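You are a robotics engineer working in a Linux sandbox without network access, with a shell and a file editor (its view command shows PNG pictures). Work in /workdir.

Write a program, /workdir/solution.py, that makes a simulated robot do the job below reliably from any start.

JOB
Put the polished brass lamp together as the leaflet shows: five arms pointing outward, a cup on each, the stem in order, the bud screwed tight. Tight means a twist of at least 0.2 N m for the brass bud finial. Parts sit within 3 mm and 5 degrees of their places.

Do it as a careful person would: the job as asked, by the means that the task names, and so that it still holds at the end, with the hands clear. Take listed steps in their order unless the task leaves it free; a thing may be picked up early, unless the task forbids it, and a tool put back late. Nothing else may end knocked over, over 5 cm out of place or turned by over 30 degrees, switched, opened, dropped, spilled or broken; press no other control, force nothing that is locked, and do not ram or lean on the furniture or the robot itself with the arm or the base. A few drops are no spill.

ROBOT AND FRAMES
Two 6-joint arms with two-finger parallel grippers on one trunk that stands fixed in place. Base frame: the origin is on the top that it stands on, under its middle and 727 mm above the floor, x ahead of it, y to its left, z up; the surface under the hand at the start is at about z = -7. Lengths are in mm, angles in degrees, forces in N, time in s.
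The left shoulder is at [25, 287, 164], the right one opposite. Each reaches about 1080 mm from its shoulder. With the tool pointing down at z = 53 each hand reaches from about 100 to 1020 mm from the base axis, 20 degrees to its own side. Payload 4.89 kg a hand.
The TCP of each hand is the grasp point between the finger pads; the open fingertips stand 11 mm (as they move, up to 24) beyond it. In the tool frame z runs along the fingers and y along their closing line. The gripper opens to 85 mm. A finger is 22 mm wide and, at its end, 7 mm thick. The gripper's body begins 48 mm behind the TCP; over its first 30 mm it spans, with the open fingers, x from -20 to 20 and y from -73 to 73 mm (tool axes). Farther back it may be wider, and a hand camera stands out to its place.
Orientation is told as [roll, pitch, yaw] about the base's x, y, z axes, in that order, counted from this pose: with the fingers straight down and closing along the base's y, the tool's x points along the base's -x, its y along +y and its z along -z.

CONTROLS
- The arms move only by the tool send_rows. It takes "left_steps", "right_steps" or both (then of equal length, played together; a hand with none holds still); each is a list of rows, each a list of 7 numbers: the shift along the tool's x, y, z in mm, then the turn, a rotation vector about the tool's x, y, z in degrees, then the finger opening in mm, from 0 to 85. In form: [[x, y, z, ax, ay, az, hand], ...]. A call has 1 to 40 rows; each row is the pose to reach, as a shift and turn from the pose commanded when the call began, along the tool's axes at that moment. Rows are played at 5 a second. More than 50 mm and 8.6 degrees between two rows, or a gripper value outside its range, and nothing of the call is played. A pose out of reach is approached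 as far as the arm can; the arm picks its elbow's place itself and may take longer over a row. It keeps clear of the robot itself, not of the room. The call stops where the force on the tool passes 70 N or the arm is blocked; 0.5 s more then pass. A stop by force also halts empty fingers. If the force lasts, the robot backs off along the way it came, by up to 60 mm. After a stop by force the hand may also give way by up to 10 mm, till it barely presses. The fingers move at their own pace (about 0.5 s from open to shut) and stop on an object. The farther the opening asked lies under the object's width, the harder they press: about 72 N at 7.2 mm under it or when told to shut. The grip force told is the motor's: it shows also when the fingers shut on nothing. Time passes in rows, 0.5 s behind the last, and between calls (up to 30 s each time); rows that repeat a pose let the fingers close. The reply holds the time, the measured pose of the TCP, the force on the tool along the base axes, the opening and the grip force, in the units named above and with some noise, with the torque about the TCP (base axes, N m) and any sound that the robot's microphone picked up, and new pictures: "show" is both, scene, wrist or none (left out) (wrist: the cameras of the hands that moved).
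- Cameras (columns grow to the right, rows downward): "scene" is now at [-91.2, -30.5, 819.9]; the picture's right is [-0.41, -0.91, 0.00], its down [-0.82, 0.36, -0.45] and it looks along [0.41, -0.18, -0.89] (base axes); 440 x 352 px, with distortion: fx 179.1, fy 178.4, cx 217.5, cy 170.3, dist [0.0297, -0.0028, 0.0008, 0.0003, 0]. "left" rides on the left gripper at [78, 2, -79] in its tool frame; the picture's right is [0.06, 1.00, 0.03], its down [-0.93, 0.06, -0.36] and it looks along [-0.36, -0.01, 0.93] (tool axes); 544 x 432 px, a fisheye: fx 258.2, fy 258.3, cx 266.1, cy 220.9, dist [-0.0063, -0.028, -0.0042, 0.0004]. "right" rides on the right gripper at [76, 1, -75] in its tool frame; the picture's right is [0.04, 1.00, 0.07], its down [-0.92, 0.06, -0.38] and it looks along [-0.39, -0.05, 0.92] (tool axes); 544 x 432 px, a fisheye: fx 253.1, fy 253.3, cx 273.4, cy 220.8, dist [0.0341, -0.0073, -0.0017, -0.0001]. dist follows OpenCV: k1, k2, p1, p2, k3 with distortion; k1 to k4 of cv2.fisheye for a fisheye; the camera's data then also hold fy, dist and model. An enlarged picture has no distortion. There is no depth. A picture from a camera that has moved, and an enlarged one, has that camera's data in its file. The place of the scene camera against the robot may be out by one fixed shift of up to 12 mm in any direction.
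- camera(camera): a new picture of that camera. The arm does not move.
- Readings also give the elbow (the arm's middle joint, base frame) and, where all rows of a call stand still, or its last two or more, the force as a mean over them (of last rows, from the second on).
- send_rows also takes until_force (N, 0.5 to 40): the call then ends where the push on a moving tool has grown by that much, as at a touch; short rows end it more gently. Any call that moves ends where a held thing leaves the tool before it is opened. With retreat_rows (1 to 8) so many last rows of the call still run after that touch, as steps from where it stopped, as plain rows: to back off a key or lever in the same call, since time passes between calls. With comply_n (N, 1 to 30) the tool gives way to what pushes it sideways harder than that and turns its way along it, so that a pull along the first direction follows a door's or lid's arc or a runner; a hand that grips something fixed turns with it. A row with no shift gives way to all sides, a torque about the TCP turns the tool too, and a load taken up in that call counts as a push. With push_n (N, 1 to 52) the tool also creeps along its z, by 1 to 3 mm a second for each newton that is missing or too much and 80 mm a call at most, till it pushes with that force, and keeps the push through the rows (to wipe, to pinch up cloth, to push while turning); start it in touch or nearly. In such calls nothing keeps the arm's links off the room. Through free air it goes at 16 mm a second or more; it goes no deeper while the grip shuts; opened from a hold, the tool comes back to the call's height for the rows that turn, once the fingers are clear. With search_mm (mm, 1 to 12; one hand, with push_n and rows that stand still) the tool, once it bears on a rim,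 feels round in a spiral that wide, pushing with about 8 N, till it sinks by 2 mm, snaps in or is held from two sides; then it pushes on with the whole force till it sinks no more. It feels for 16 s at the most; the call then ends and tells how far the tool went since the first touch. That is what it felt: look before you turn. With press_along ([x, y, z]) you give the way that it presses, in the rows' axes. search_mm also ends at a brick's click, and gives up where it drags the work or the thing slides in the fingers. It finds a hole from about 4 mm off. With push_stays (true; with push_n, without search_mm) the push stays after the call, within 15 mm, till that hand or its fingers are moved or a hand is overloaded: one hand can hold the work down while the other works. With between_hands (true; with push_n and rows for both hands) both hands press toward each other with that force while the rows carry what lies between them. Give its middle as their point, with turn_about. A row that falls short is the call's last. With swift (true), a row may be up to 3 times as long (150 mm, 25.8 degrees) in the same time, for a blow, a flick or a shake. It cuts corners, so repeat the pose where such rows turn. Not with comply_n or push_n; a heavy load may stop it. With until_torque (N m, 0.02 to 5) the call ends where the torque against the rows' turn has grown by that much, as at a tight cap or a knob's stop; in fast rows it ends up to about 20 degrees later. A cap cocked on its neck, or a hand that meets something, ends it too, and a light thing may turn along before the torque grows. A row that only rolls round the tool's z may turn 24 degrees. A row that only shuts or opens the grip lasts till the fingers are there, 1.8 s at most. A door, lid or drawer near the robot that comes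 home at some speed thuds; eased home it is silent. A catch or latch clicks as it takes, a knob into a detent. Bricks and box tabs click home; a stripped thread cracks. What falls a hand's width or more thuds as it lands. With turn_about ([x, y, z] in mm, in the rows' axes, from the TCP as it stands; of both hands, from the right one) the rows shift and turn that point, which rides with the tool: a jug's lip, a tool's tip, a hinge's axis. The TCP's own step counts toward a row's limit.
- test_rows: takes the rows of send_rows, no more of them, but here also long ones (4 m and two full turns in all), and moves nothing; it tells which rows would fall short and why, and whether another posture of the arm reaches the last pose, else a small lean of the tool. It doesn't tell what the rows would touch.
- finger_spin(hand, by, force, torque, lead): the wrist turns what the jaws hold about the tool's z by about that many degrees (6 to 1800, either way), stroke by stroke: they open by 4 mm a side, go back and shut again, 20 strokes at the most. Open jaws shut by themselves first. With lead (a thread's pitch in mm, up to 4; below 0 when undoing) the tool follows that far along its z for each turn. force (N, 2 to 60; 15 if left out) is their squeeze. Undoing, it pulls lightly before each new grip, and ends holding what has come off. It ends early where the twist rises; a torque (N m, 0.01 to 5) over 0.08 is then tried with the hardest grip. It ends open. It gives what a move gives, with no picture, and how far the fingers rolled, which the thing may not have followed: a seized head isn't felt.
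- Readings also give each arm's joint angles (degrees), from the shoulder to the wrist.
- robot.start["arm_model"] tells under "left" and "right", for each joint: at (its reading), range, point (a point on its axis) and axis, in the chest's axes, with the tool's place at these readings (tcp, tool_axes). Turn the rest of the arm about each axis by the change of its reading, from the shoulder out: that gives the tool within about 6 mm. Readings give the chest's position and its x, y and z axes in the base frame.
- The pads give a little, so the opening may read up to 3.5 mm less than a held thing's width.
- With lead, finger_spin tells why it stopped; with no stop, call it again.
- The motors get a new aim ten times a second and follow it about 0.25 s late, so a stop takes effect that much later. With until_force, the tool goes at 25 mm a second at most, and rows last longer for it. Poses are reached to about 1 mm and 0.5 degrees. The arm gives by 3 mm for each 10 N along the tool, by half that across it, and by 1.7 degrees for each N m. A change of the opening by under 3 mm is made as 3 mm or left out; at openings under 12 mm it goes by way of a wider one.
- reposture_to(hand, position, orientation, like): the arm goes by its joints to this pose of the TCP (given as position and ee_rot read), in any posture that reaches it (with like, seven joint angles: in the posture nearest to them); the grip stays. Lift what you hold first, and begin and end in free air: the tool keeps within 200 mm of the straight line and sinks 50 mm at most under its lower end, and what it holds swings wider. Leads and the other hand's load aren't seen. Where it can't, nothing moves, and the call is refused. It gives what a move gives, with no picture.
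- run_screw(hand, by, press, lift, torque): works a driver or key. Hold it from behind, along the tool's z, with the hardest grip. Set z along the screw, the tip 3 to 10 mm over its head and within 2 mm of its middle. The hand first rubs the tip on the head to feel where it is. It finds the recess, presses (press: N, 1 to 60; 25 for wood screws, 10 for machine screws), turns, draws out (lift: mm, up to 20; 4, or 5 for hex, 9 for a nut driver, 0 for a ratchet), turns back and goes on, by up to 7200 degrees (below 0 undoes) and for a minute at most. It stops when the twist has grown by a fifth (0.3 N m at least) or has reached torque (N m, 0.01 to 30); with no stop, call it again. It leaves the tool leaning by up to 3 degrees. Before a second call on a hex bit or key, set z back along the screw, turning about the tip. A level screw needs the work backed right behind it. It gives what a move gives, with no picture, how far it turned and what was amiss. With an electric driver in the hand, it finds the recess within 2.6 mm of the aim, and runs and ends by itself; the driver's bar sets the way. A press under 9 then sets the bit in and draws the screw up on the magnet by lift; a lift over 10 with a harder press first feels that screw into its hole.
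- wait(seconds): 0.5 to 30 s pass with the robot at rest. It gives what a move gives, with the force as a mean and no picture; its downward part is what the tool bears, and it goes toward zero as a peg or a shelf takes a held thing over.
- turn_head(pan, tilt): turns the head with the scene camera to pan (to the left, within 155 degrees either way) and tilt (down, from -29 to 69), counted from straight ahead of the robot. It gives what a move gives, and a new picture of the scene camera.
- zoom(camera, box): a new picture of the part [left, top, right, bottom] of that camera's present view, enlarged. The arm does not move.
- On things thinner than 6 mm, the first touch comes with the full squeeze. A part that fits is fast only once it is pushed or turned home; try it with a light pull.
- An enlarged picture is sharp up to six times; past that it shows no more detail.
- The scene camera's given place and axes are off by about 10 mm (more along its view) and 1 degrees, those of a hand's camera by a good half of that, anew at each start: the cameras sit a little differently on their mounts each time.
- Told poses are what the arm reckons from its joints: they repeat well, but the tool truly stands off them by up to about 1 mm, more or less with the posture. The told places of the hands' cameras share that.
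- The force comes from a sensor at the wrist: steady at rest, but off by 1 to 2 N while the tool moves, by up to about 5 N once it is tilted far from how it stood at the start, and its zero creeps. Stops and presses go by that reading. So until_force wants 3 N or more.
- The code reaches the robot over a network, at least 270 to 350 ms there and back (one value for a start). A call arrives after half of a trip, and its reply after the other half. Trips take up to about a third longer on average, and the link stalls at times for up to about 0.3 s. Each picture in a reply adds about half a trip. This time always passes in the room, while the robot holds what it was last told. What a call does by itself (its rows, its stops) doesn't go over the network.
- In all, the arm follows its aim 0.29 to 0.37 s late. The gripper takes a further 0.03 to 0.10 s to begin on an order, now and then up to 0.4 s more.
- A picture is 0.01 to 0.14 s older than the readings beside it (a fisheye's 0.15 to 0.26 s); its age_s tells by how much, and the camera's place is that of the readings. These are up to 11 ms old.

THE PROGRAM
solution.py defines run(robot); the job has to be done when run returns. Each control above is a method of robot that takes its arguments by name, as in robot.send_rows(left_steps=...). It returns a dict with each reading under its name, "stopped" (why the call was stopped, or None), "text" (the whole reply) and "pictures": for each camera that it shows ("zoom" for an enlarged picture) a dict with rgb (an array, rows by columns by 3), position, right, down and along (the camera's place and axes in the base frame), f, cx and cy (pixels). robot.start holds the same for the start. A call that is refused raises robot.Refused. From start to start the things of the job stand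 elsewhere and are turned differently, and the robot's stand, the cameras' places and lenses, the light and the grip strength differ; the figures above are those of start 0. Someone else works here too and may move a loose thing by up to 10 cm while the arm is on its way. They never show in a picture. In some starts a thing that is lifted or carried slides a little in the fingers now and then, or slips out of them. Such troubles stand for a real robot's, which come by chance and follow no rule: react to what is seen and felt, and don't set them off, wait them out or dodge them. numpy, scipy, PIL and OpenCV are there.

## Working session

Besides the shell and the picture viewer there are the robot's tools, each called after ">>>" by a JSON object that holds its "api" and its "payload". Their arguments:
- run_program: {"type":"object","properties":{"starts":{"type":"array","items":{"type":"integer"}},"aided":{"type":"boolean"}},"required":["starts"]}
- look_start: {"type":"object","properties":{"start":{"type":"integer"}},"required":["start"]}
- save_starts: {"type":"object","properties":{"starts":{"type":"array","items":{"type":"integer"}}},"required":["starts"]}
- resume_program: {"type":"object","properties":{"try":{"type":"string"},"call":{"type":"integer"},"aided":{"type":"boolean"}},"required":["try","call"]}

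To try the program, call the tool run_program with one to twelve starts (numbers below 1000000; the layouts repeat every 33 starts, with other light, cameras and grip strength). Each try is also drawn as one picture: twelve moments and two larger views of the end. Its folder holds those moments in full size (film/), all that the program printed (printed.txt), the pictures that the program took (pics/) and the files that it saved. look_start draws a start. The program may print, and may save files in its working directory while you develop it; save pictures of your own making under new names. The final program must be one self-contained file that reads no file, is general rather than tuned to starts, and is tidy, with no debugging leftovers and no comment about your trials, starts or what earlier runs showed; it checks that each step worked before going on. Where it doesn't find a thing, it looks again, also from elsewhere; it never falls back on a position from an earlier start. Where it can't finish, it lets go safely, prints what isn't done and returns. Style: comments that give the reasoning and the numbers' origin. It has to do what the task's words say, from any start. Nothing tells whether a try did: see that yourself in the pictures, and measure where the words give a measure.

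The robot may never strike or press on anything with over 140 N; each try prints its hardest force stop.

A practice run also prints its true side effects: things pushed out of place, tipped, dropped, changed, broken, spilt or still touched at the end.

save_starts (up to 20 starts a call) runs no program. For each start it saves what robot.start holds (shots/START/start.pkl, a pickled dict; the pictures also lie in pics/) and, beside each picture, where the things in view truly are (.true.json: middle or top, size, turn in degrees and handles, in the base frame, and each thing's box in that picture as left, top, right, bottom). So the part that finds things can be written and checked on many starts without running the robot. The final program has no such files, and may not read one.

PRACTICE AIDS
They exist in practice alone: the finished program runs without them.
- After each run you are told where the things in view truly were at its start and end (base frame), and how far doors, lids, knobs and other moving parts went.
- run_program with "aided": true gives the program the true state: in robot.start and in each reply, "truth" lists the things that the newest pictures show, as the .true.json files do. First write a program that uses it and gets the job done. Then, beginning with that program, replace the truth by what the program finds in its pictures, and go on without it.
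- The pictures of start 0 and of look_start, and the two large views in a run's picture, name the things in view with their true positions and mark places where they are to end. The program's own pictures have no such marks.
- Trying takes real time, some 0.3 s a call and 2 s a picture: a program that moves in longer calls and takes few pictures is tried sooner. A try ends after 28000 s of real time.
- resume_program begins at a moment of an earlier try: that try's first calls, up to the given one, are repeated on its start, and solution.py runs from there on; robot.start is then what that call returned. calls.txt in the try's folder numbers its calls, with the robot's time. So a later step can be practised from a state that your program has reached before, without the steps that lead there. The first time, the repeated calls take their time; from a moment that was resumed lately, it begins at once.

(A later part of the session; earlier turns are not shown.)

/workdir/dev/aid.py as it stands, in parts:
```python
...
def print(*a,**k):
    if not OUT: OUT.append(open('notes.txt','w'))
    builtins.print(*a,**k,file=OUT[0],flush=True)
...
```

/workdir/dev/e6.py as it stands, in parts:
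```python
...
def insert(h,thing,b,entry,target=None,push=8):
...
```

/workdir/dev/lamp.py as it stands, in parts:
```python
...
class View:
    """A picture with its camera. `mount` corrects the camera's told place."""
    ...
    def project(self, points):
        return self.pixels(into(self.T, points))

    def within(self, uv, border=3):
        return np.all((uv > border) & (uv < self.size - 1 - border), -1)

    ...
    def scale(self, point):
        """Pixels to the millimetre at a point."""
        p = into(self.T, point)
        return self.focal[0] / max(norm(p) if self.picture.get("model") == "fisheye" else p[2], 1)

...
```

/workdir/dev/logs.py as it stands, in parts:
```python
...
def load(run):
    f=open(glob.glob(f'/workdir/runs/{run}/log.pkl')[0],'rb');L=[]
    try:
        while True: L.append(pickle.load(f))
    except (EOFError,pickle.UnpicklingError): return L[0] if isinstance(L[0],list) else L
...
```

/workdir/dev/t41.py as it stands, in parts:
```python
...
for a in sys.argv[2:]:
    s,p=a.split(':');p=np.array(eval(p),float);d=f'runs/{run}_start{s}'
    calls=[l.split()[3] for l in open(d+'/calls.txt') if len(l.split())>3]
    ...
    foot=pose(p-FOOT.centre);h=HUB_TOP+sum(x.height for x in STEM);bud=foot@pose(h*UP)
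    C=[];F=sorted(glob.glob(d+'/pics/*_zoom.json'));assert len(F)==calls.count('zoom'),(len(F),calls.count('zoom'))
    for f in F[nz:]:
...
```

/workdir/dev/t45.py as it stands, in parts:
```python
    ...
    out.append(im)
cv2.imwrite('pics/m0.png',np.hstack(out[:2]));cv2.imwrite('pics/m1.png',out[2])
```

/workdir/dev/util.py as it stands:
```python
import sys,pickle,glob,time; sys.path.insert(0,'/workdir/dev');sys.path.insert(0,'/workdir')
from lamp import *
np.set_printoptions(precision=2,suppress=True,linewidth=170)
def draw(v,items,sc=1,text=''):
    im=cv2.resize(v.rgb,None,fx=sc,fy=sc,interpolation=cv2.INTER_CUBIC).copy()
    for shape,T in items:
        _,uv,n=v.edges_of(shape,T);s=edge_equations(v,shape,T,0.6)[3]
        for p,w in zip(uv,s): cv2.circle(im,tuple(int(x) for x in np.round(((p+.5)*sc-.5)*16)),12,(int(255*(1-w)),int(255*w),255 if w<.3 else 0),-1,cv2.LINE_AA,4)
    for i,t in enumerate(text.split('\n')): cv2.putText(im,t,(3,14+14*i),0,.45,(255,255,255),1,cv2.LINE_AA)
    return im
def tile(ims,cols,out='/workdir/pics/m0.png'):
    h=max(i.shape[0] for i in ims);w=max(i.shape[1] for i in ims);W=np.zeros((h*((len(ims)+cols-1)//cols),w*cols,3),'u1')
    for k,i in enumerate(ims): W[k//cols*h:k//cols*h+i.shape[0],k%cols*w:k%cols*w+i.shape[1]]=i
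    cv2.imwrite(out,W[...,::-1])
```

>>> {"api": "run_program", "payload": {"starts": [9902,9904,9909,9913,9918,9921,9926,9928,9929,9906,9948,9916]}}

```text
start 9902: the program ran to its end; ended at 1224 s after 447 calls; force stops 0; side effects: none; picture: runs/049_start9902/film.png
truly, at the start (base frame, mm): branch lamp foot middle [325.0, -5.0, 142.0], turned -80.0 degrees; brass lamp arm middle [192.0, 223.0, 45.0], turned 92.0 degrees; brass lamp arm middle [248.0, 225.0, 45.0], turned 92.0 degrees; brass lamp arm middle [304.0, 227.0, 45.0], turned 92.0 degrees; brass lamp arm middle [360.0, 229.0, 45.0], turned 92.0 degrees; brass lamp arm middle [415.0, 232.0, 45.0], turned 92.0 degrees; small oil cup middle [75.0, 297.0, 12.0], turned 157.0 degrees; small oil cup middle [193.0, -368.0, 21.0], turned 28.0 degrees; small oil cup middle [326.0, 403.0, 21.0], turned 21.0 degrees; small oil cup middle [412.0, 386.0, 21.0], turned 26.0 degrees; small oil cup middle [285.0, 304.0, 21.0], turned -112.0 degrees; brass bell piece middle [355.0, 140.0, 21.0], turned 52.0 degrees; brass ball piece middle [206.0, 98.0, 22.0], turned 131.0 degrees; brass column middle [317.0, -259.0, 34.0], turned 131.0 degrees; large oil bowl middle [420.0, -350.0, 25.0], turned -98.0 degrees; brass collar middle [197.0, 1.0, 16.0], turned -13.0 degrees
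truly, at the end (base frame, mm): branch lamp foot middle [324.0, -6.0, 141.0], turned -80.0 degrees; brass lamp arm middle [292.0, 55.0, 110.0], turned 118.0 degrees; brass lamp arm middle [256.0, -18.0, 110.0], turned -170.0 degrees; brass lamp arm middle [314.0, -75.0, 110.0], turned -98.0 degrees; brass lamp arm middle [387.0, -37.0, 110.0], turned -26.0 degrees; brass lamp arm middle [373.0, 44.0, 110.0], turned 46.0 degrees; small oil cup middle [275.0, 87.0, 137.0], turned -85.0 degrees; small oil cup middle [398.0, 69.0, 137.0], turned 14.0 degrees; small oil cup middle [419.0, -53.0, 137.0], turned -94.0 degrees; small oil cup middle [310.0, -111.0, 137.0], turned -32.0 degrees; small oil cup middle [220.0, -25.0, 137.0], turned 98.0 degrees; brass bell piece middle [324.0, -7.0, 119.0], turned -103.0 degrees; brass ball piece middle [324.0, -7.0, 146.0], turned -54.0 degrees; brass column middle [325.0, -6.0, 186.0], turned 163.0 degrees; large oil bowl middle [324.0, -6.0, 229.0], turned -63.0 degrees; brass collar middle [325.0, -6.0, 254.0], turned 162.0 degrees
The lamp is together.

start 9904: the program ran to its end; ended at 1321 s after 493 calls; force stops 0; side effects: none; picture: runs/049_start9904/film.png
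truly, at the start (base frame, mm): branch lamp foot middle [222.0, -45.0, 134.0], turned 41.0 degrees; brass lamp arm middle [186.0, 134.0, 37.0], turned 94.0 degrees; brass lamp arm middle [242.0, 138.0, 38.0], turned 94.0 degrees; brass lamp arm middle [298.0, 142.0, 37.0], turned 94.0 degrees; brass lamp arm middle [354.0, 146.0, 37.0], turned 94.0 degrees; brass lamp arm middle [410.0, 150.0, 37.0], turned 94.0 degrees; small oil cup middle [224.0, -406.0, 14.0], turned 120.0 degrees; small oil cup middle [377.0, -267.0, 14.0], turned -70.0 degrees; small oil cup middle [379.0, 323.0, 14.0], turned -12.0 degrees; small oil cup middle [303.0, 248.0, 14.0], turned 55.0 degrees; small oil cup middle [409.0, 237.0, 14.0], turned -164.0 degrees; brass bell piece middle [153.0, 279.0, 14.0], turned 139.0 degrees; brass ball piece middle [311.0, 308.0, 15.0], turned -84.0 degrees; brass column middle [142.0, -308.0, 7.0], turned -86.0 degrees; large oil bowl middle [471.0, -437.0, 18.0], turned 2.0 degrees; brass collar middle [252.0, -298.0, 9.0], turned 114.0 degrees
truly, at the end (base frame, mm): branch lamp foot middle [223.0, -45.0, 134.0], turned 41.0 degrees; brass lamp arm middle [187.0, -105.0, 102.0], turned -121.0 degrees; brass lamp arm middle [268.0, -97.0, 102.0], turned -49.0 degrees; brass lamp arm middle [155.0, -29.0, 102.0], turned 167.0 degrees; brass lamp arm middle [287.0, -18.0, 102.0], turned 23.0 degrees; brass lamp arm middle [217.0, 24.0, 102.0], turned 95.0 degrees; small oil cup middle [214.0, 60.0, 129.0], turned -145.0 degrees; small oil cup middle [120.0, -21.0, 129.0], turned -45.0 degrees; small oil cup middle [319.0, -4.0, 129.0], turned -93.0 degrees; small oil cup middle [168.0, -136.0, 129.0], turned -105.0 degrees; brass bell piece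 middle [222.0, -45.0, 111.0], turned -64.0 degrees; brass ball piece middle [223.0, -45.0, 138.0], turned 59.0 degrees; large oil bowl middle [223.0, -45.0, 221.0], turned 75.0 degrees; brass collar middle [223.0, -45.0, 246.0], turned 127.0 degrees; brass bud finial middle [223.0, -45.0, 286.0], turned 46.0 degrees; brass lamp leaflet middle [565.0, 271.0, 124.0], turned -86.0 degrees
Trouble: no free way for the left arm.
Trouble: the arm slipped out of the fingers.
Trouble: the arm cannot be put there as it is held.
Trouble: the arm cannot be put there as it is held.
The lamp is together.

start 9909: the program ran to its end; ended at 1130 s after 422 calls; force stops 0; side effects: none; picture: runs/049_start9909/film.png
truly, at the start (base frame, mm): branch lamp foot middle [361.0, -28.0, 139.0], turned -80.0 degrees; brass lamp arm middle [256.0, 192.0, 43.0], turned 86.0 degrees; brass lamp arm middle [312.0, 188.0, 43.0], turned 86.0 degrees; brass lamp arm middle [368.0, 184.0, 43.0], turned 86.0 degrees; brass lamp arm middle [424.0, 180.0, 43.0], turned 86.0 degrees; brass lamp arm middle [480.0, 176.0, 43.0], turned 86.0 degrees; small oil cup middle [471.0, -74.0, 19.0], turned -77.0 degrees; small oil cup middle [330.0, 333.0, 19.0], turned -51.0 degrees; small oil cup middle [192.0, -325.0, 19.0], turned -117.0 degrees; small oil cup middle [362.0, 79.0, 19.0], turned -64.0 degrees; small oil cup middle [485.0, 259.0, 19.0], turned -175.0 degrees; brass bell piece middle [238.0, 17.0, 19.0], turned -110.0 degrees; brass ball piece middle [276.0, 354.0, 20.0], turned 62.0 degrees; brass column middle [364.0, -376.0, 32.0], turned -76.0 degrees; large oil bowl middle [462.0, -363.0, 23.0], turned -53.0 degrees; brass collar middle [184.0, 116.0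, 5.0], turned 161.0 degrees
truly, at the end (base frame, mm): branch lamp foot middle [361.0, -29.0, 139.0], turned -80.0 degrees; brass lamp arm middle [328.0, 33.0, 108.0], turned 118.0 degrees; brass lamp arm middle [293.0, -41.0, 108.0], turned -170.0 degrees; brass lamp arm middle [409.0, 22.0, 108.0], turned 46.0 degrees; small oil cup middle [311.0, 64.0, 134.0], turned -179.0 degrees; small oil cup middle [457.0, -75.0, 134.0], turned -47.0 degrees; small oil cup middle [434.0, 47.0, 134.0], turned -88.0 degrees; small oil cup middle [347.0, -133.0, 134.0], turned -154.0 degrees; brass bell piece middle [361.0, -28.0, 117.0], turned 178.0 degrees; brass ball piece middle [362.0, -28.0, 144.0], turned 9.0 degrees; brass column middle [360.0, -29.0, 184.0], turned -25.0 degrees; large oil bowl middle [361.0, -29.0, 227.0], turned -9.0 degrees; brass collar middle [361.0, -29.0, 252.0], turned 166.0 degrees; brass bud finial middle [361.0, -29.0, 291.0], turned -8.0 degrees
Trouble: the fingers shut to 0 mm, which is not the ball's width.
The lamp is together.

start 9913: the program ran to its end; ended at 1172 s after 453 calls; force stops 0; side effects: none; picture: runs/049_start9913/film.png
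truly, at the start (base frame, mm): branch lamp foot middle [289.0, 57.0, 134.0], turned 9.0 degrees; brass lamp arm middle [256.0, 317.0, 38.0], turned 82.0 degrees; brass lamp arm middle [311.0, 310.0, 38.0], turned 82.0 degrees; brass lamp arm middle [367.0, 301.0, 38.0], turned 82.0 degrees; brass lamp arm middle [422.0, 294.0, 38.0], turned 82.0 degrees; brass lamp arm middle [478.0, 286.0, 38.0], turned 82.0 degrees; small oil cup middle [209.0, 439.0, 7.0], turned -76.0 degrees; small oil cup middle [429.0, 414.0, 14.0], turned -93.0 degrees; small oil cup middle [414.0, 457.0, 14.0], turned -173.0 degrees; small oil cup middle [309.0, 208.0, 14.0], turned 83.0 degrees; small oil cup middle [481.0, 47.0, 14.0], turned -179.0 degrees; brass bell piece middle [159.0, -297.0, 14.0], turned -174.0 degrees; brass ball piece middle [488.0, 393.0, 15.0], turned -56.0 degrees; brass column middle [260.0, -248.0, 27.0], turned 82.0 degrees; large oil bowl middle [416.0, -218.0, 18.0], turned 10.0 degrees; brass collar middle [329.0, -97.0, 9.0], turned -149.0 degrees
truly, at the end (base frame, mm): branch lamp foot middle [289.0, 58.0, 134.0], turned 9.0 degrees; brass lamp arm middle [358.0, 47.0, 102.0], turned -9.0 degrees; brass lamp arm middle [300.0, -11.0, 102.0], turned -81.0 degrees; brass lamp arm middle [227.0, 26.0, 102.0], turned -153.0 degrees; brass lamp arm middle [240.0, 107.0, 102.0], turned 135.0 degrees; brass lamp arm middle [320.0, 120.0, 103.0], turned 63.0 degrees; small oil cup middle [336.0, 152.0, 129.0], turned -89.0 degrees; small oil cup middle [195.0, 10.0, 129.0], turned -165.0 degrees; small oil cup middle [393.0, 42.0, 129.0], turned 118.0 degrees; small oil cup middle [214.0, 132.0, 129.0], turned 138.0 degrees; small oil cup middle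 [306.0, -46.0, 129.0], turned -29.0 degrees; brass bell piece middle [289.0, 58.0, 112.0], turned 48.0 degrees; brass ball piece middle [289.0, 58.0, 139.0], turned -174.0 degrees; large oil bowl middle [289.0, 58.0, 222.0], turned 22.0 degrees; brass collar middle [289.0, 58.0, 247.0], turned -135.0 degrees; brass bud finial middle [289.0, 58.0, 286.0], turned 163.0 degrees
The lamp is together.

start 9918: the program ran to its end; ended at 1196 s after 452 calls; force stops 0; side effects: none; picture: runs/049_start9918/film.png
truly, at the start (base frame, mm): branch lamp foot middle [313.0, -112.0, 140.0], turned -13.0 degrees; brass lamp arm middle [218.0, 161.0, 44.0], turned 87.0 degrees; brass lamp arm middle [274.0, 158.0, 44.0], turned 87.0 degrees; brass lamp arm middle [330.0, 155.0, 45.0], turned 87.0 degrees; brass lamp arm middle [386.0, 152.0, 45.0], turned 87.0 degrees; brass lamp arm middle [441.0, 148.0, 45.0], turned 87.0 degrees; small oil cup middle [212.0, 289.0, 20.0], turned 101.0 degrees; small oil cup middle [438.0, -84.0, 20.0], turned -55.0 degrees; small oil cup middle [323.0, 269.0, 20.0], turned -100.0 degrees; small oil cup middle [362.0, 327.0, 20.0], turned 90.0 degrees; small oil cup middle [179.0, -314.0, 20.0], turned 21.0 degrees; brass bell piece middle [454.0, 308.0, 20.0], turned 45.0 degrees; brass ball piece middle [281.0, 66.0, 21.0], turned 18.0 degrees; brass column middle [164.0, -256.0, 33.0], turned 114.0 degrees; large oil bowl middle [327.0, -410.0, 24.0], turned 146.0 degrees; brass collar middle [337.0, 35.0, 15.0], turned -91.0 degrees
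truly, at the end (base frame, mm): branch lamp foot middle [314.0, -112.0, 140.0], turned -13.0 degrees; brass lamp arm middle [366.0, -66.0, 108.0], turned 41.0 degrees; brass lamp arm middle [373.0, -148.0, 108.0], turned -31.0 degrees; brass lamp arm middle [298.0, -180.0, 108.0], turned -103.0 degrees; brass lamp arm middle [244.0, -118.0, 108.0], turned -175.0 degrees; brass lamp arm middle [287.0, -48.0, 108.0], turned 113.0 degrees; small oil cup middle [393.0, -43.0, 135.0], turned -28.0 degrees; small oil cup middle [290.0, -215.0, 135.0], turned -28.0 degrees; small oil cup middle [209.0, -122.0, 135.0], turned 75.0 degrees; small oil cup middle [404.0, -166.0, 135.0], turned 179.0 degrees; small oil cup middle [273.0, -15.0, 135.0], turned 124.0 degrees; brass bell piece middle [314.0, -113.0, 118.0], turned -134.0 degrees; brass ball piece middle [314.0, -112.0, 145.0], turned -84.0 degrees; brass column middle [314.0, -112.0, 185.0], turned 174.0 degrees; large oil bowl middle [314.0, -112.0, 228.0], turned -155.0 degrees; brass collar middle [313.0, -112.0, 253.0], turned -102.0 degrees
The lamp is together.

start 9921: the program ran to its end; ended at 1277 s after 439 calls; force stops 0; side effects: none; picture: runs/049_start9921/film.png
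truly, at the start (base frame, mm): branch lamp foot middle [167.0, 18.0, 141.0], turned -41.0 degrees; brass lamp arm middle [159.0, 176.0, 45.0], turned 96.0 degrees; brass lamp arm middle [215.0, 182.0, 45.0], turned 96.0 degrees; brass lamp arm middle [271.0, 188.0, 45.0], turned 96.0 degrees; brass lamp arm middle [327.0, 194.0, 45.0], turned 96.0 degrees; brass lamp arm middle [382.0, 200.0, 45.0], turned 96.0 degrees; small oil cup middle [128.0, 302.0, 21.0], turned -75.0 degrees; small oil cup middle [177.0, 331.0, 21.0], turned -160.0 degrees; small oil cup middle [277.0, 271.0, 21.0], turned -92.0 degrees; small oil cup middle [305.0, 351.0, 21.0], turned 147.0 degrees; small oil cup middle [365.0, -258.0, 21.0], turned -84.0 degrees; brass bell piece middle [157.0, -284.0, 17.0], turned 159.0 degrees; brass ball piece middle [364.0, 366.0, 22.0], turned 132.0 degrees; brass column middle [453.0, -278.0, 34.0], turned 67.0 degrees; large oil bowl middle [274.0, -317.0, 25.0], turned 18.0 degrees; brass collar middle [199.0, -166.0, 16.0], turned -35.0 degrees
truly, at the end (base frame, mm): branch lamp foot middle [167.0, 17.0, 141.0], turned -34.0 degrees; brass lamp arm middle [210.0, -38.0, 109.0], turned -52.0 degrees; brass lamp arm middle [128.0, -41.0, 109.0], turned -124.0 degrees; brass lamp arm middle [232.0, 41.0, 109.0], turned 20.0 degrees; brass lamp arm middle [100.0, 36.0, 109.0], turned 164.0 degrees; brass lamp arm middle [165.0, 86.0, 109.0], turned 92.0 degrees; small oil cup middle [163.0, 122.0, 136.0], turned 38.0 degrees; small oil cup middle [66.0, 45.0, 136.0], turned -66.0 degrees; small oil cup middle [108.0, -70.0, 136.0], turned 164.0 degrees; small oil cup middle [267.0, 53.0, 136.0], turned -82.0 degrees; small oil cup middle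 [232.0, -66.0, 136.0], turned 115.0 degrees; brass bell piece middle [167.0, 17.0, 119.0], turned 59.0 degrees; brass column middle [167.0, 17.0, 186.0], turned 126.0 degrees; large oil bowl middle [167.0, 17.0, 229.0], turned 28.0 degrees; brass collar middle [167.0, 17.0, 254.0], turned -15.0 degrees; brass bud finial middle [167.0, 17.0, 293.0], turned -71.0 degrees
Trouble: the fingers shut to 0 mm, which is not the bell's width.
The lamp is together.

start 9926: the program ran to its end; ended at 1228 s after 469 calls; force stops 0; side effects: none; picture: runs/049_start9926/film.png
truly, at the start (base frame, mm): branch lamp foot middle [296.0, -141.0, 134.0], turned -131.0 degrees; brass lamp arm middle [164.0, 103.0, 38.0], turned 104.0 degrees; brass lamp arm middle [218.0, 117.0, 38.0], turned 104.0 degrees; brass lamp arm middle [272.0, 131.0, 38.0], turned 104.0 degrees; brass lamp arm middle [326.0, 145.0, 38.0], turned 104.0 degrees; brass lamp arm middle [380.0, 159.0, 38.0], turned 104.0 degrees; small oil cup middle [34.0, 200.0, 4.0], turned -82.0 degrees; small oil cup middle [236.0, 27.0, 13.0], turned 165.0 degrees; small oil cup middle [173.0, 3.0, 13.0], turned -74.0 degrees; small oil cup middle [173.0, 312.0, 7.0], turned -164.0 degrees; small oil cup middle [367.0, 273.0, 13.0], turned 20.0 degrees; brass bell piece middle [211.0, -395.0, 4.0], turned -23.0 degrees; brass ball piece middle [547.0, -94.0, 5.0], turned 169.0 degrees; brass column middle [384.0, -432.0, 26.0], turned 167.0 degrees; large oil bowl middle [522.0, -314.0, 17.0], turned -1.0 degrees; brass collar middle [391.0, -365.0, 8.0], turned 168.0 degrees
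truly, at the end (base frame, mm): branch lamp foot middle [296.0, -141.0, 134.0], turned -131.0 degrees; brass lamp arm middle [236.0, -176.0, 102.0], turned -149.0 degrees; brass lamp arm middle [311.0, -209.0, 102.0], turned -77.0 degrees; brass lamp arm middle [366.0, -147.0, 102.0], turned -5.0 degrees; brass lamp arm middle [324.0, -77.0, 102.0], turned 67.0 degrees; brass lamp arm middle [244.0, -95.0, 102.0], turned 139.0 degrees; small oil cup middle [339.0, -44.0, 129.0], turned 104.0 degrees; small oil cup middle [401.0, -151.0, 129.0], turned 90.0 degrees; small oil cup middle [206.0, -194.0, 129.0], turned 76.0 degrees; small oil cup middle [218.0, -71.0, 129.0], turned -168.0 degrees; small oil cup middle [319.0, -244.0, 129.0], turned 142.0 degrees; brass bell piece middle [297.0, -140.0, 111.0], turned -120.0 degrees; brass ball piece middle [297.0, -140.0, 138.0], turned 163.0 degrees; brass column middle [297.0, -141.0, 178.0], turned -138.0 degrees; large oil bowl middle [297.0, -140.0, 221.0], turned 34.0 degrees; brass collar middle [297.0, -140.0, 246.0], turned -147.0 degrees
Trouble: the fingers shut to 0 mm, which is not the ball's width.
The lamp is together.

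start 9928: the program ran to its end; ended at 1212 s after 449 calls; force stops 0; side effects: none; picture: runs/049_start9928/film.png
truly, at the start (base frame, mm): branch lamp foot middle [341.0, 19.0, 138.0], turned -93.0 degrees; brass lamp arm middle [212.0, 232.0, 41.0], turned 91.0 degrees; brass lamp arm middle [268.0, 232.0, 42.0], turned 91.0 degrees; brass lamp arm middle [324.0, 233.0, 42.0], turned 91.0 degrees; brass lamp arm middle [380.0, 235.0, 41.0], turned 91.0 degrees; brass lamp arm middle [436.0, 236.0, 41.0], turned 91.0 degrees; small oil cup middle [139.0, 326.0, 11.0], turned -127.0 degrees; small oil cup middle [255.0, 385.0, 17.0], turned -5.0 degrees; small oil cup middle [212.0, 99.0, 17.0], turned -128.0 degrees; small oil cup middle [230.0, -246.0, 17.0], turned 49.0 degrees; small oil cup middle [369.0, 316.0, 17.0], turned 159.0 degrees; brass bell piece middle [329.0, 397.0, 17.0], turned -46.0 degrees; brass ball piece middle [502.0, -80.0, 13.0], turned 123.0 degrees; brass column middle [288.0, -392.0, 30.0], turned -159.0 degrees; large oil bowl middle [474.0, -265.0, 21.0], turned -63.0 degrees; brass collar middle [184.0, 22.0, 12.0], turned 130.0 degrees
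truly, at the end (base frame, mm): branch lamp foot middle [341.0, 19.0, 138.0], turned -93.0 degrees; brass lamp arm middle [322.0, 86.0, 106.0], turned 105.0 degrees; brass lamp arm middle [271.0, 22.0, 106.0], turned 177.0 degrees; brass lamp arm middle [317.0, -46.0, 106.0], turned -111.0 degrees; brass lamp arm middle [395.0, -24.0, 106.0], turned -39.0 degrees; brass lamp arm middle [399.0, 58.0, 106.0], turned 34.0 degrees; small oil cup middle [312.0, 121.0, 132.0], turned -52.0 degrees; small oil cup middle [428.0, 78.0, 132.0], turned 59.0 degrees; small oil cup middle [305.0, -80.0, 132.0], turned -63.0 degrees; small oil cup middle [235.0, 23.0, 132.0], turned 70.0 degrees; small oil cup middle [424.0, -46.0, 132.0], turned 180.0 degrees; brass bell piece middle [341.0, 19.0, 115.0], turned 55.0 degrees; brass ball piece middle [341.0, 19.0, 142.0], turned -130.0 degrees; brass column middle [340.0, 19.0, 182.0], turned 67.0 degrees; large oil bowl middle [341.0, 20.0, 225.0], turned -29.0 degrees; brass collar middle [341.0, 19.0, 250.0], turned 55.0 degrees
Trouble: the collar slipped out of the fingers.
Trouble: the left arm fell short.
The lamp is together.

start 9929: the program ran to its end; ended at 1170 s after 435 calls; force stops 0; side effects: none; picture: runs/049_start9929/film.png
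truly, at the start (base frame, mm): branch lamp foot middle [330.0, 3.0, 138.0], turned -75.0 degrees; brass lamp arm middle [225.0, 238.0, 43.0], turned 92.0 degrees; brass lamp arm middle [281.0, 240.0, 43.0], turned 92.0 degrees; brass lamp arm middle [337.0, 241.0, 43.0], turned 92.0 degrees; brass lamp arm middle [393.0, 243.0, 43.0], turned 92.0 degrees; brass lamp arm middle [449.0, 244.0, 43.0], turned 92.0 degrees; small oil cup middle [200.0, 411.0, 18.0], turned 76.0 degrees; small oil cup middle [230.0, 96.0, 18.0], turned -135.0 degrees; small oil cup middle [365.0, 348.0, 18.0], turned 115.0 degrees; small oil cup middle [473.0, 361.0, 18.0], turned -137.0 degrees; small oil cup middle [323.0, 118.0, 18.0], turned 94.0 degrees; brass bell piece middle [152.0, -227.0, 9.0], turned 112.0 degrees; brass ball piece middle [529.0, -163.0, 10.0], turned 148.0 degrees; brass column middle [365.0, -384.0, 31.0], turned -79.0 degrees; large oil bowl middle [408.0, -305.0, 22.0], turned 86.0 degrees; brass collar middle [241.0, -145.0, 13.0], turned -17.0 degrees
truly, at the end (base frame, mm): branch lamp foot middle [330.0, 2.0, 138.0], turned -75.0 degrees; brass lamp arm middle [293.0, 61.0, 107.0], turned 123.0 degrees; brass lamp arm middle [395.0, -23.0, 107.0], turned -21.0 degrees; brass lamp arm middle [326.0, -67.0, 107.0], turned -93.0 degrees; brass lamp arm middle [263.0, -16.0, 107.0], turned -165.0 degrees; brass lamp arm middle [374.0, 56.0, 107.0], turned 51.0 degrees; small oil cup middle [273.0, 91.0, 133.0], turned -61.0 degrees; small oil cup middle [396.0, 84.0, 133.0], turned 106.0 degrees; small oil cup middle [429.0, -36.0, 133.0], turned -12.0 degrees; small oil cup middle [324.0, -103.0, 133.0], turned -37.0 degrees; small oil cup middle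 [228.0, -25.0, 133.0], turned 168.0 degrees; brass bell piece middle [330.0, 3.0, 116.0], turned -47.0 degrees; brass ball piece middle [330.0, 2.0, 143.0], turned 136.0 degrees; brass column middle [330.0, 2.0, 183.0], turned -2.0 degrees; large oil bowl middle [330.0, 2.0, 226.0], turned 125.0 degrees; brass collar middle [330.0, 2.0, 251.0], turned -8.0 degrees
The lamp is together.

start 9906: the program ran to its end; ended at 1183 s after 418 calls; force stops 0; side effects: none; picture: runs/049_start9906/film.png
truly, at the start (base frame, mm): branch lamp foot middle [263.0, 510.0, 135.0], turned 79.0 degrees; brass lamp arm middle [311.0, 765.0, 39.0], turned 76.0 degrees; brass lamp arm middle [365.0, 752.0, 39.0], turned 76.0 degrees; brass lamp arm middle [419.0, 738.0, 39.0], turned 76.0 degrees; brass lamp arm middle [474.0, 724.0, 39.0], turned 76.0 degrees; brass lamp arm middle [528.0, 711.0, 39.0], turned 76.0 degrees; small oil cup middle [171.0, 883.0, 6.0], turned 113.0 degrees; small oil cup middle [412.0, 879.0, 15.0], turned -2.0 degrees; small oil cup middle [173.0, 275.0, 15.0], turned -76.0 degrees; small oil cup middle [506.0, 920.0, 8.0], turned 145.0 degrees; small oil cup middle [568.0, 839.0, 15.0], turned -72.0 degrees; brass bell piece middle [272.0, 675.0, 15.0], turned -129.0 degrees; brass ball piece middle [549.0, 555.0, 7.0], turned 61.0 degrees; brass column middle [244.0, 138.0, 28.0], turned -130.0 degrees; large oil bowl middle [357.0, 172.0, 19.0], turned -1.0 degrees; brass collar middle [262.0, 168.0, 10.0], turned 150.0 degrees
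truly, at the end (base frame, mm): branch lamp foot middle [431.0, 449.0, 135.0], turned 83.0 degrees; brass lamp arm middle [460.0, 513.0, 103.0], turned 65.0 degrees; brass lamp arm middle [380.0, 496.0, 103.0], turned 137.0 degrees; brass lamp arm middle [500.0, 441.0, 103.0], turned -7.0 degrees; brass lamp arm middle [445.0, 381.0, 103.0], turned -79.0 degrees; brass lamp arm middle [371.0, 415.0, 103.0], turned -151.0 degrees; small oil cup middle [537.0, 437.0, 130.0], turned 156.0 degrees; small oil cup middle [339.0, 397.0, 130.0], turned -123.0 degrees; small oil cup middle [475.0, 545.0, 130.0], turned 109.0 degrees; small oil cup middle [353.0, 520.0, 130.0], turned 20.0 degrees; small oil cup middle [452.0, 346.0, 130.0], turned 59.0 degrees; brass bell piece middle [431.0, 449.0, 112.0], turned 20.0 degrees; brass ball piece middle [431.0, 449.0, 139.0], turned -75.0 degrees; brass column middle [431.0, 450.0, 179.0], turned -78.0 degrees; large oil bowl middle [432.0, 449.0, 222.0], turned 42.0 degrees; brass collar middle [431.0, 449.0, 247.0], turned 80.0 degrees
Trouble: the fingers shut to 0 mm, which is not the collar's width.
The lamp is together.

start 9948: the program ran to its end; ended at 1389 s after 546 calls; force stops 0; side effects: none; picture: runs/049_start9948/film.png
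truly, at the start (base frame, mm): branch lamp foot middle [299.0, -200.0, 139.0], turned -106.0 degrees; brass lamp arm middle [211.0, 83.0, 44.0], turned 89.0 degrees; brass lamp arm middle [267.0, 81.0, 44.0], turned 89.0 degrees; brass lamp arm middle [323.0, 80.0, 44.0], turned 89.0 degrees; brass lamp arm middle [379.0, 79.0, 44.0], turned 89.0 degrees; brass lamp arm middle [435.0, 77.0, 44.0], turned 89.0 degrees; small oil cup middle [187.0, 167.0, 19.0], turned -108.0 degrees; small oil cup middle [269.0, 241.0, 19.0], turned -160.0 degrees; small oil cup middle [439.0, 173.0, 19.0], turned 105.0 degrees; small oil cup middle [286.0, -36.0, 19.0], turned 129.0 degrees; small oil cup middle [244.0, -532.0, 19.0], turned -106.0 degrees; brass bell piece middle [441.0, -356.0, 19.0], turned -133.0 degrees; brass ball piece middle [363.0, 216.0, 20.0], turned 119.0 degrees; brass column middle [171.0, -358.0, 32.0], turned 39.0 degrees; large oil bowl middle [307.0, -405.0, 23.0], turned -31.0 degrees; brass collar middle [428.0, -470.0, 14.0], turned -26.0 degrees
truly, at the end (base frame, mm): branch lamp foot middle [357.0, -190.0, 139.0], turned -105.0 degrees; brass lamp arm middle [355.0, -121.0, 108.0], turned 93.0 degrees; brass lamp arm middle [423.0, -166.0, 108.0], turned 21.0 degrees; brass lamp arm middle [401.0, -244.0, 108.0], turned -51.0 degrees; brass lamp arm middle [319.0, -248.0, 108.0], turned -123.0 degrees; brass lamp arm middle [291.0, -171.0, 108.0], turned 165.0 degrees; small oil cup middle [424.0, -272.0, 134.0], turned -50.0 degrees; small oil cup middle [456.0, -154.0, 134.0], turned 161.0 degrees; small oil cup middle [300.0, -278.0, 134.0], turned 128.0 degrees; small oil cup middle [256.0, -162.0, 134.0], turned 130.0 degrees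; small oil cup middle [353.0, -85.0, 134.0], turned -13.0 degrees; brass bell piece middle [358.0, -190.0, 117.0], turned -107.0 degrees; brass ball piece middle [358.0, -190.0, 144.0], turned -100.0 degrees; brass column middle [358.0, -190.0, 184.0], turned 15.0 degrees; large oil bowl middle [357.0, -190.0, 227.0], turned 100.0 degrees; brass collar middle [357.0, -190.0, 252.0], turned 15.0 degrees
Trouble: the arm does not go down to its seat.
The lamp is together.

start 9916: the program ran to its end; ended at 1245 s after 443 calls; force stops 0; side effects: none; picture: runs/049_start9916/film.png
truly, at the start (base frame, mm): branch lamp foot middle [312.0, -58.0, 137.0], turned -66.0 degrees; brass lamp arm middle [171.0, 86.0, 41.0], turned 102.0 degrees; brass lamp arm middle [226.0, 98.0, 41.0], turned 102.0 degrees; brass lamp arm middle [280.0, 110.0, 41.0], turned 102.0 degrees; brass lamp arm middle [335.0, 122.0, 41.0], turned 102.0 degrees; brass lamp arm middle [390.0, 134.0, 41.0], turned 102.0 degrees; small oil cup middle [80.0, 213.0, 10.0], turned 151.0 degrees; small oil cup middle [204.0, 211.0, 17.0], turned 118.0 degrees; small oil cup middle [374.0, 303.0, 17.0], turned -131.0 degrees; small oil cup middle [287.0, 276.0, 17.0], turned -149.0 degrees; small oil cup middle [460.0, -230.0, 17.0], turned -9.0 degrees; brass bell piece middle [251.0, -380.0, 17.0], turned -152.0 degrees; brass ball piece middle [322.0, 204.0, 18.0], turned 34.0 degrees; brass column middle [329.0, -436.0, 30.0], turned 117.0 degrees; large oil bowl middle [364.0, -502.0, 21.0], turned -167.0 degrees; brass collar middle [343.0, -235.0, 12.0], turned 135.0 degrees
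truly, at the end (base frame, mm): branch lamp foot middle [312.0, -58.0, 137.0], turned -66.0 degrees; brass lamp arm middle [347.0, 2.0, 105.0], turned 60.0 degrees; brass lamp arm middle [380.0, -72.0, 105.0], turned -12.0 degrees; brass lamp arm middle [319.0, -127.0, 105.0], turned -84.0 degrees; brass lamp arm middle [248.0, -86.0, 105.0], turned -156.0 degrees; brass lamp arm middle [266.0, -6.0, 105.0], turned 132.0 degrees; small oil cup middle [242.0, 22.0, 132.0], turned -44.0 degrees; small oil cup middle [216.0, -100.0, 132.0], turned 82.0 degrees; small oil cup middle [415.0, -80.0, 132.0], turned 62.0 degrees; small oil cup middle [365.0, 33.0, 132.0], turned -160.0 degrees; small oil cup middle [322.0, -163.0, 132.0], turned 117.0 degrees; brass bell piece middle [312.0, -57.0, 115.0], turned 106.0 degrees; brass ball piece middle [312.0, -57.0, 142.0], turned -167.0 degrees; brass column middle [313.0, -57.0, 182.0], turned -169.0 degrees; large oil bowl middle [312.0, -57.0, 224.0], turned -86.0 degrees; brass collar middle [312.0, -57.0, 249.0], turned 163.0 degrees
Trouble: no free way for the left arm.
Trouble: no free way for the left arm.
Trouble: no free way for the left arm.
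Trouble: no free way for the left arm.
Trouble: no free way for the left arm.
Trouble: no free way for the left arm.
Trouble: no free way for the left arm.
Trouble: the cup lies otherwise than was thought.
The lamp is together.
```

```bash
cd /workdir && python3 dev/t41.py 049 9902:324,-6,141 9904:223,-45,134 9909:361,-29,139 9913:289,58,134 9918:314,-112,140 9921:167,17,141 9926:296,-141,134 9928:341,19,138 9929:330,2,138 9906:431,449,135 9948:357,-190,139 9916:312,-58,137; cp pics/m0.png pics/m_049.png; ls runs/049_start9904/film runs/049_start9916; cat dev/aid.py; cat dev/e9.py; cat dev/mm.sh
```

```text
9902 2 runs/049_start9902/pics/405_zoom.json 55 4.7 1.0
9904 2 runs/049_start9904/pics/449_zoom.json 41 4.5 1.0
9909 2 runs/049_start9909/pics/375_zoom.json 42 4.7 1.0
9913 2 runs/049_start9913/pics/391_zoom.json 40 4.6 1.0
9918 2 runs/049_start9918/pics/403_zoom.json 41 4.5 1.0
9921 2 runs/049_start9921/pics/394_zoom.json 42 4.5 1.0
9926 2 runs/049_start9926/pics/408_zoom.json 40 4.4 1.0
9928 2 runs/049_start9928/pics/376_zoom.json 41 4.6 1.0
9929 2 runs/049_start9929/pics/385_zoom.json 41 4.5 1.0
9906 2 runs/049_start9906/pics/374_zoom.json 41 4.6 1.0
9948 2 runs/049_start9948/pics/502_zoom.json 41 4.3 1.0
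9916 2 runs/049_start9916/pics/382_zoom.json 42 4.4 1.0
runs/049_start9904/film:
00_0s.png
01_37s.png
02_87s.png
03_139s.png
04_201s.png
05_282s.png
06_454s.png
07_631s.png
08_782s.png
09_916s.png
10_1165s.png
11_1321s.png

runs/049_start9916:
calls.txt
film
film.png
pics
printed.txt
solution.py

# ---- development only
import pickle,time,traceback
np.set_printoptions(precision=2,suppress=True,linewidth=170)
import builtins
OUT=[]
def print(*a,**k):
    if not OUT: OUT.append(open('notes.txt','w'))
    builtins.print(*a,**k,file=OUT[0],flush=True)
LOG=[];LOGF=[];RIG=[None]
KIND={'branch lamp foot':FOOT,'brass lamp arm':BRANCH,'small oil cup':CUP,'brass bell piece':BELL,'brass ball piece':BALL,'brass column':COLUMN,'large oil bowl':BOWL,'brass collar':COLLAR,'brass bud finial':BUD}
def from_truth(rig,truth):
    if isinstance(truth,dict): truth=truth['things']
    C=np.array([a['centre'] for a in truth if 'arm' in a['name']]);d=C[-1]-C[0]
    z0=[t for t in truth if 'foot' in t['name']][0]['foot_top_z'][0]
    rig.set_bench(pose([*C.mean(0)[:2],z0],rot(heading(d)*UP)))
    for t in truth:
        s=KIND.get(t['name'])
        if s is None: continue
        R=rot((t['yaw']-18*(s is FOOT))*UP)
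        if s is BRANCH: R=rig.bench[:3,:3]@rot(90*UP)@rot(t['tilt']*EY)
        rig.things.append(Thing(s,pose(t['centre'],R)@pose(-s.centre),0 if t['tilt']<6 else 15))
def brief(v):
    if isinstance(v,tuple): return ' '.join(map(brief,v))
    if isinstance(v,np.ndarray) and v.shape==(4,4): return '[%.1f %.1f %.1f t%.1f h%.1f]'%(*v[:3,3],angle(v[:3,2],UP),heading(v[:,0]))
    if isinstance(v,np.ndarray): return '['+' '.join('%.2f'%x for x in v.ravel())+']'
    if isinstance(v,(float,np.floating)): return '%.3g'%v
    return str(v)
def note(tag,view=None,**k):
    rig=RIG[0];e=dict(tag=tag,**k)
    if view is not None:
        e.update(pic={**view.picture,'rgb':cv2.imencode('.png',view.rgb)[1]},mount=inv(view.told)@view.T,bench=rig.bench,
          things=[(t.shape.name,t.T) for t in rig.things],reading={a:b for a,b in rig.reading.items() if a not in('pictures','text','arm_model')},truth=TRUTH[0],
          held={h.side:h.held and (h.held.shape.name,h.held.T) for h in rig.hands})
    if not LOG: LOGF.append(open('log.pkl','wb'))
    pickle.dump(e,LOGF[0]);LOGF[0].flush();LOG.append(0);print(len(LOG)-1,'%.0fs'%rig.reading['time'],tag,' '.join(f'{a}={brief(b)}' for a,b in k.items()))
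CAP=[3000];TRUTH=[None];_call=Rig.call;_init=Rig.__init__
def call(self,control,**a):
    if self.reading['time']>CAP[0]: raise RuntimeError('time cap')
    r=_call(self,control,**a)
    if r.get('pictures'): TRUTH[0]=r.get('truth')
    if r.get('stopped') and 'as much as was asked' not in r['stopped']: print('   STOP',control,r['stopped'][:150])
    for l in r.get('text','').split('\n'):
        if 'sound' in l or 'heard' in l or 'leant' in l: print('   ',l)
    return r
def init(self,robot): RIG[0]=self;_init(self,robot)
Rig.call=call;Rig.__init__=init
def save(): import resource;print('real rss',resource.getrusage(0).ru_maxrss//1024)
def say(h,tag=''):
    r=h.rig.reading
    print(tag,'t',r['time'],h.T[:3,3],h.read('ee_rot'),'F',h.read('ft_force'),'M',h.read('wrist_torque'),'gap',h.read('finger_gap'),h.read('finger_force'),'|',r['stopped'],[l for l in r['text'].split('\n') if not l.startswith(('left_','right_','chest','head','time','stopped'))])
_run=run
def run(robot):
    t0=time.time()
    try: _run(robot)
    except Exception: print(traceback.format_exc())
    print('real',time.time()-t0,'cpu',time.process_time())
    save()
export OMP_NUM_THREADS=1 OPENBLAS_NUM_THREADS=1; cd /workdir; v=$1; shift
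echo $@ | tr ' ' '\n' | xargs -P2 -I{} timeout 500 python3 dev/m3.py $v {} 2>&1 | cut -c1-700
```

View /workdir/runs/049_start9916/film.png

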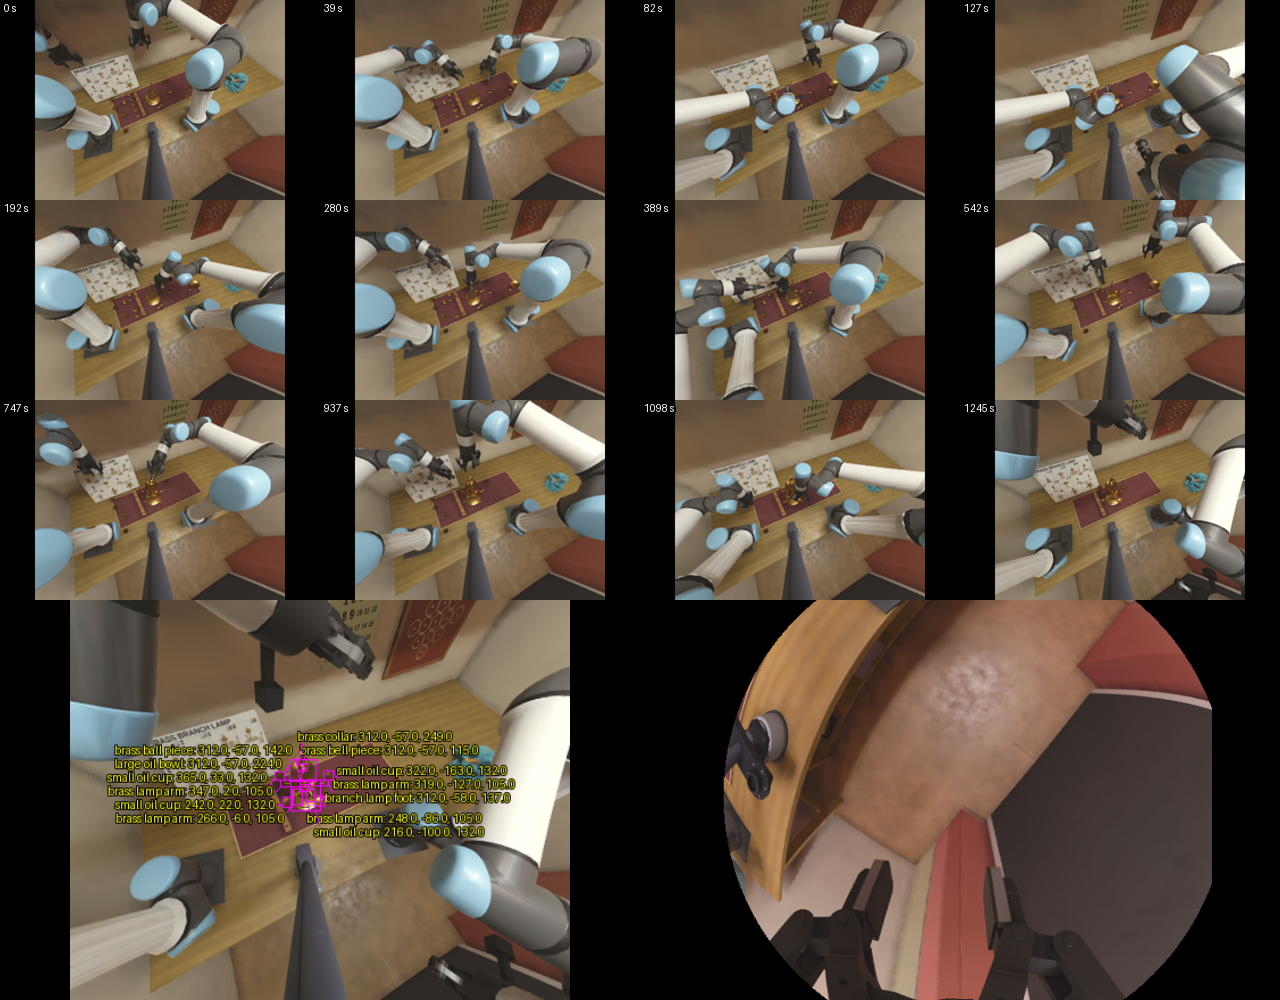

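```bash
cd /workdir && cat > dev/t50.py <<'E'
# latest close picture of a given point; usage: RUN start:x,y,z ...
import sys,glob,json;sys.path.insert(0,'dev')
from logs import *
run=sys.argv[1];tiles=[]
for a in sys.argv[2:]:
    s,p=a.split(':');p=np.array(eval(p),float);d=f'runs/{run}_start{s}'
    got=0
    for f in sorted(glob.glob(d+'/pics/*_zoom.json'))[::-1]:
        pic=json.load(open(f));pic['rgb']=cv2.imread(f[:-4]+'png')[...,::-1].copy();v=View(pic)
        if v.within(v.project(p),60):
            c=v.project(p);r=55*v.scale(p)
            M=np.array([[150/r,0,150-c[0]*150/r],[0,150/r,150-c[1]*150/r]]);t=cv2.warpAffine(v.rgb[...,::-1].copy(),M,(300,300));cv2.putText(t,s+' '+f[-13:-10],(4,20),0,.7,(255,255,255),2);cv2.circle(t,(150,150),3,(255,0,0),1);tiles.append(t);break
    im=cv2.imread(sorted(glob.glob(d+'/film/*.png'))[-1]);print(im.shape)
    h,w=im.shape[:2];tiles.append(cv2.resize(im[h//4:h*3//4,w//2-h//4:w//2+h//4],(300,300),interpolation=cv2.INTER_CUBIC))
cv2.imwrite('pics/m1.png',np.vstack([cv2.imread('pics/m0.png'),np.hstack(tiles)]))
E
python3 dev/t50.py 049 9904:292,-125,129 9909:257,-47,134
awk '{t=$2; if (NR>1 && t-p>12 && $4!="finger_spin" && q!="finger_spin") print prev " -> " $0; p=t; prev=$0; q=$4}' runs/049_start9916/calls.txt
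```

```text
(400, 640, 3)
(400, 640, 3)
407 1120.4 s send_rows -> 408 1156.8 s send_rows
```

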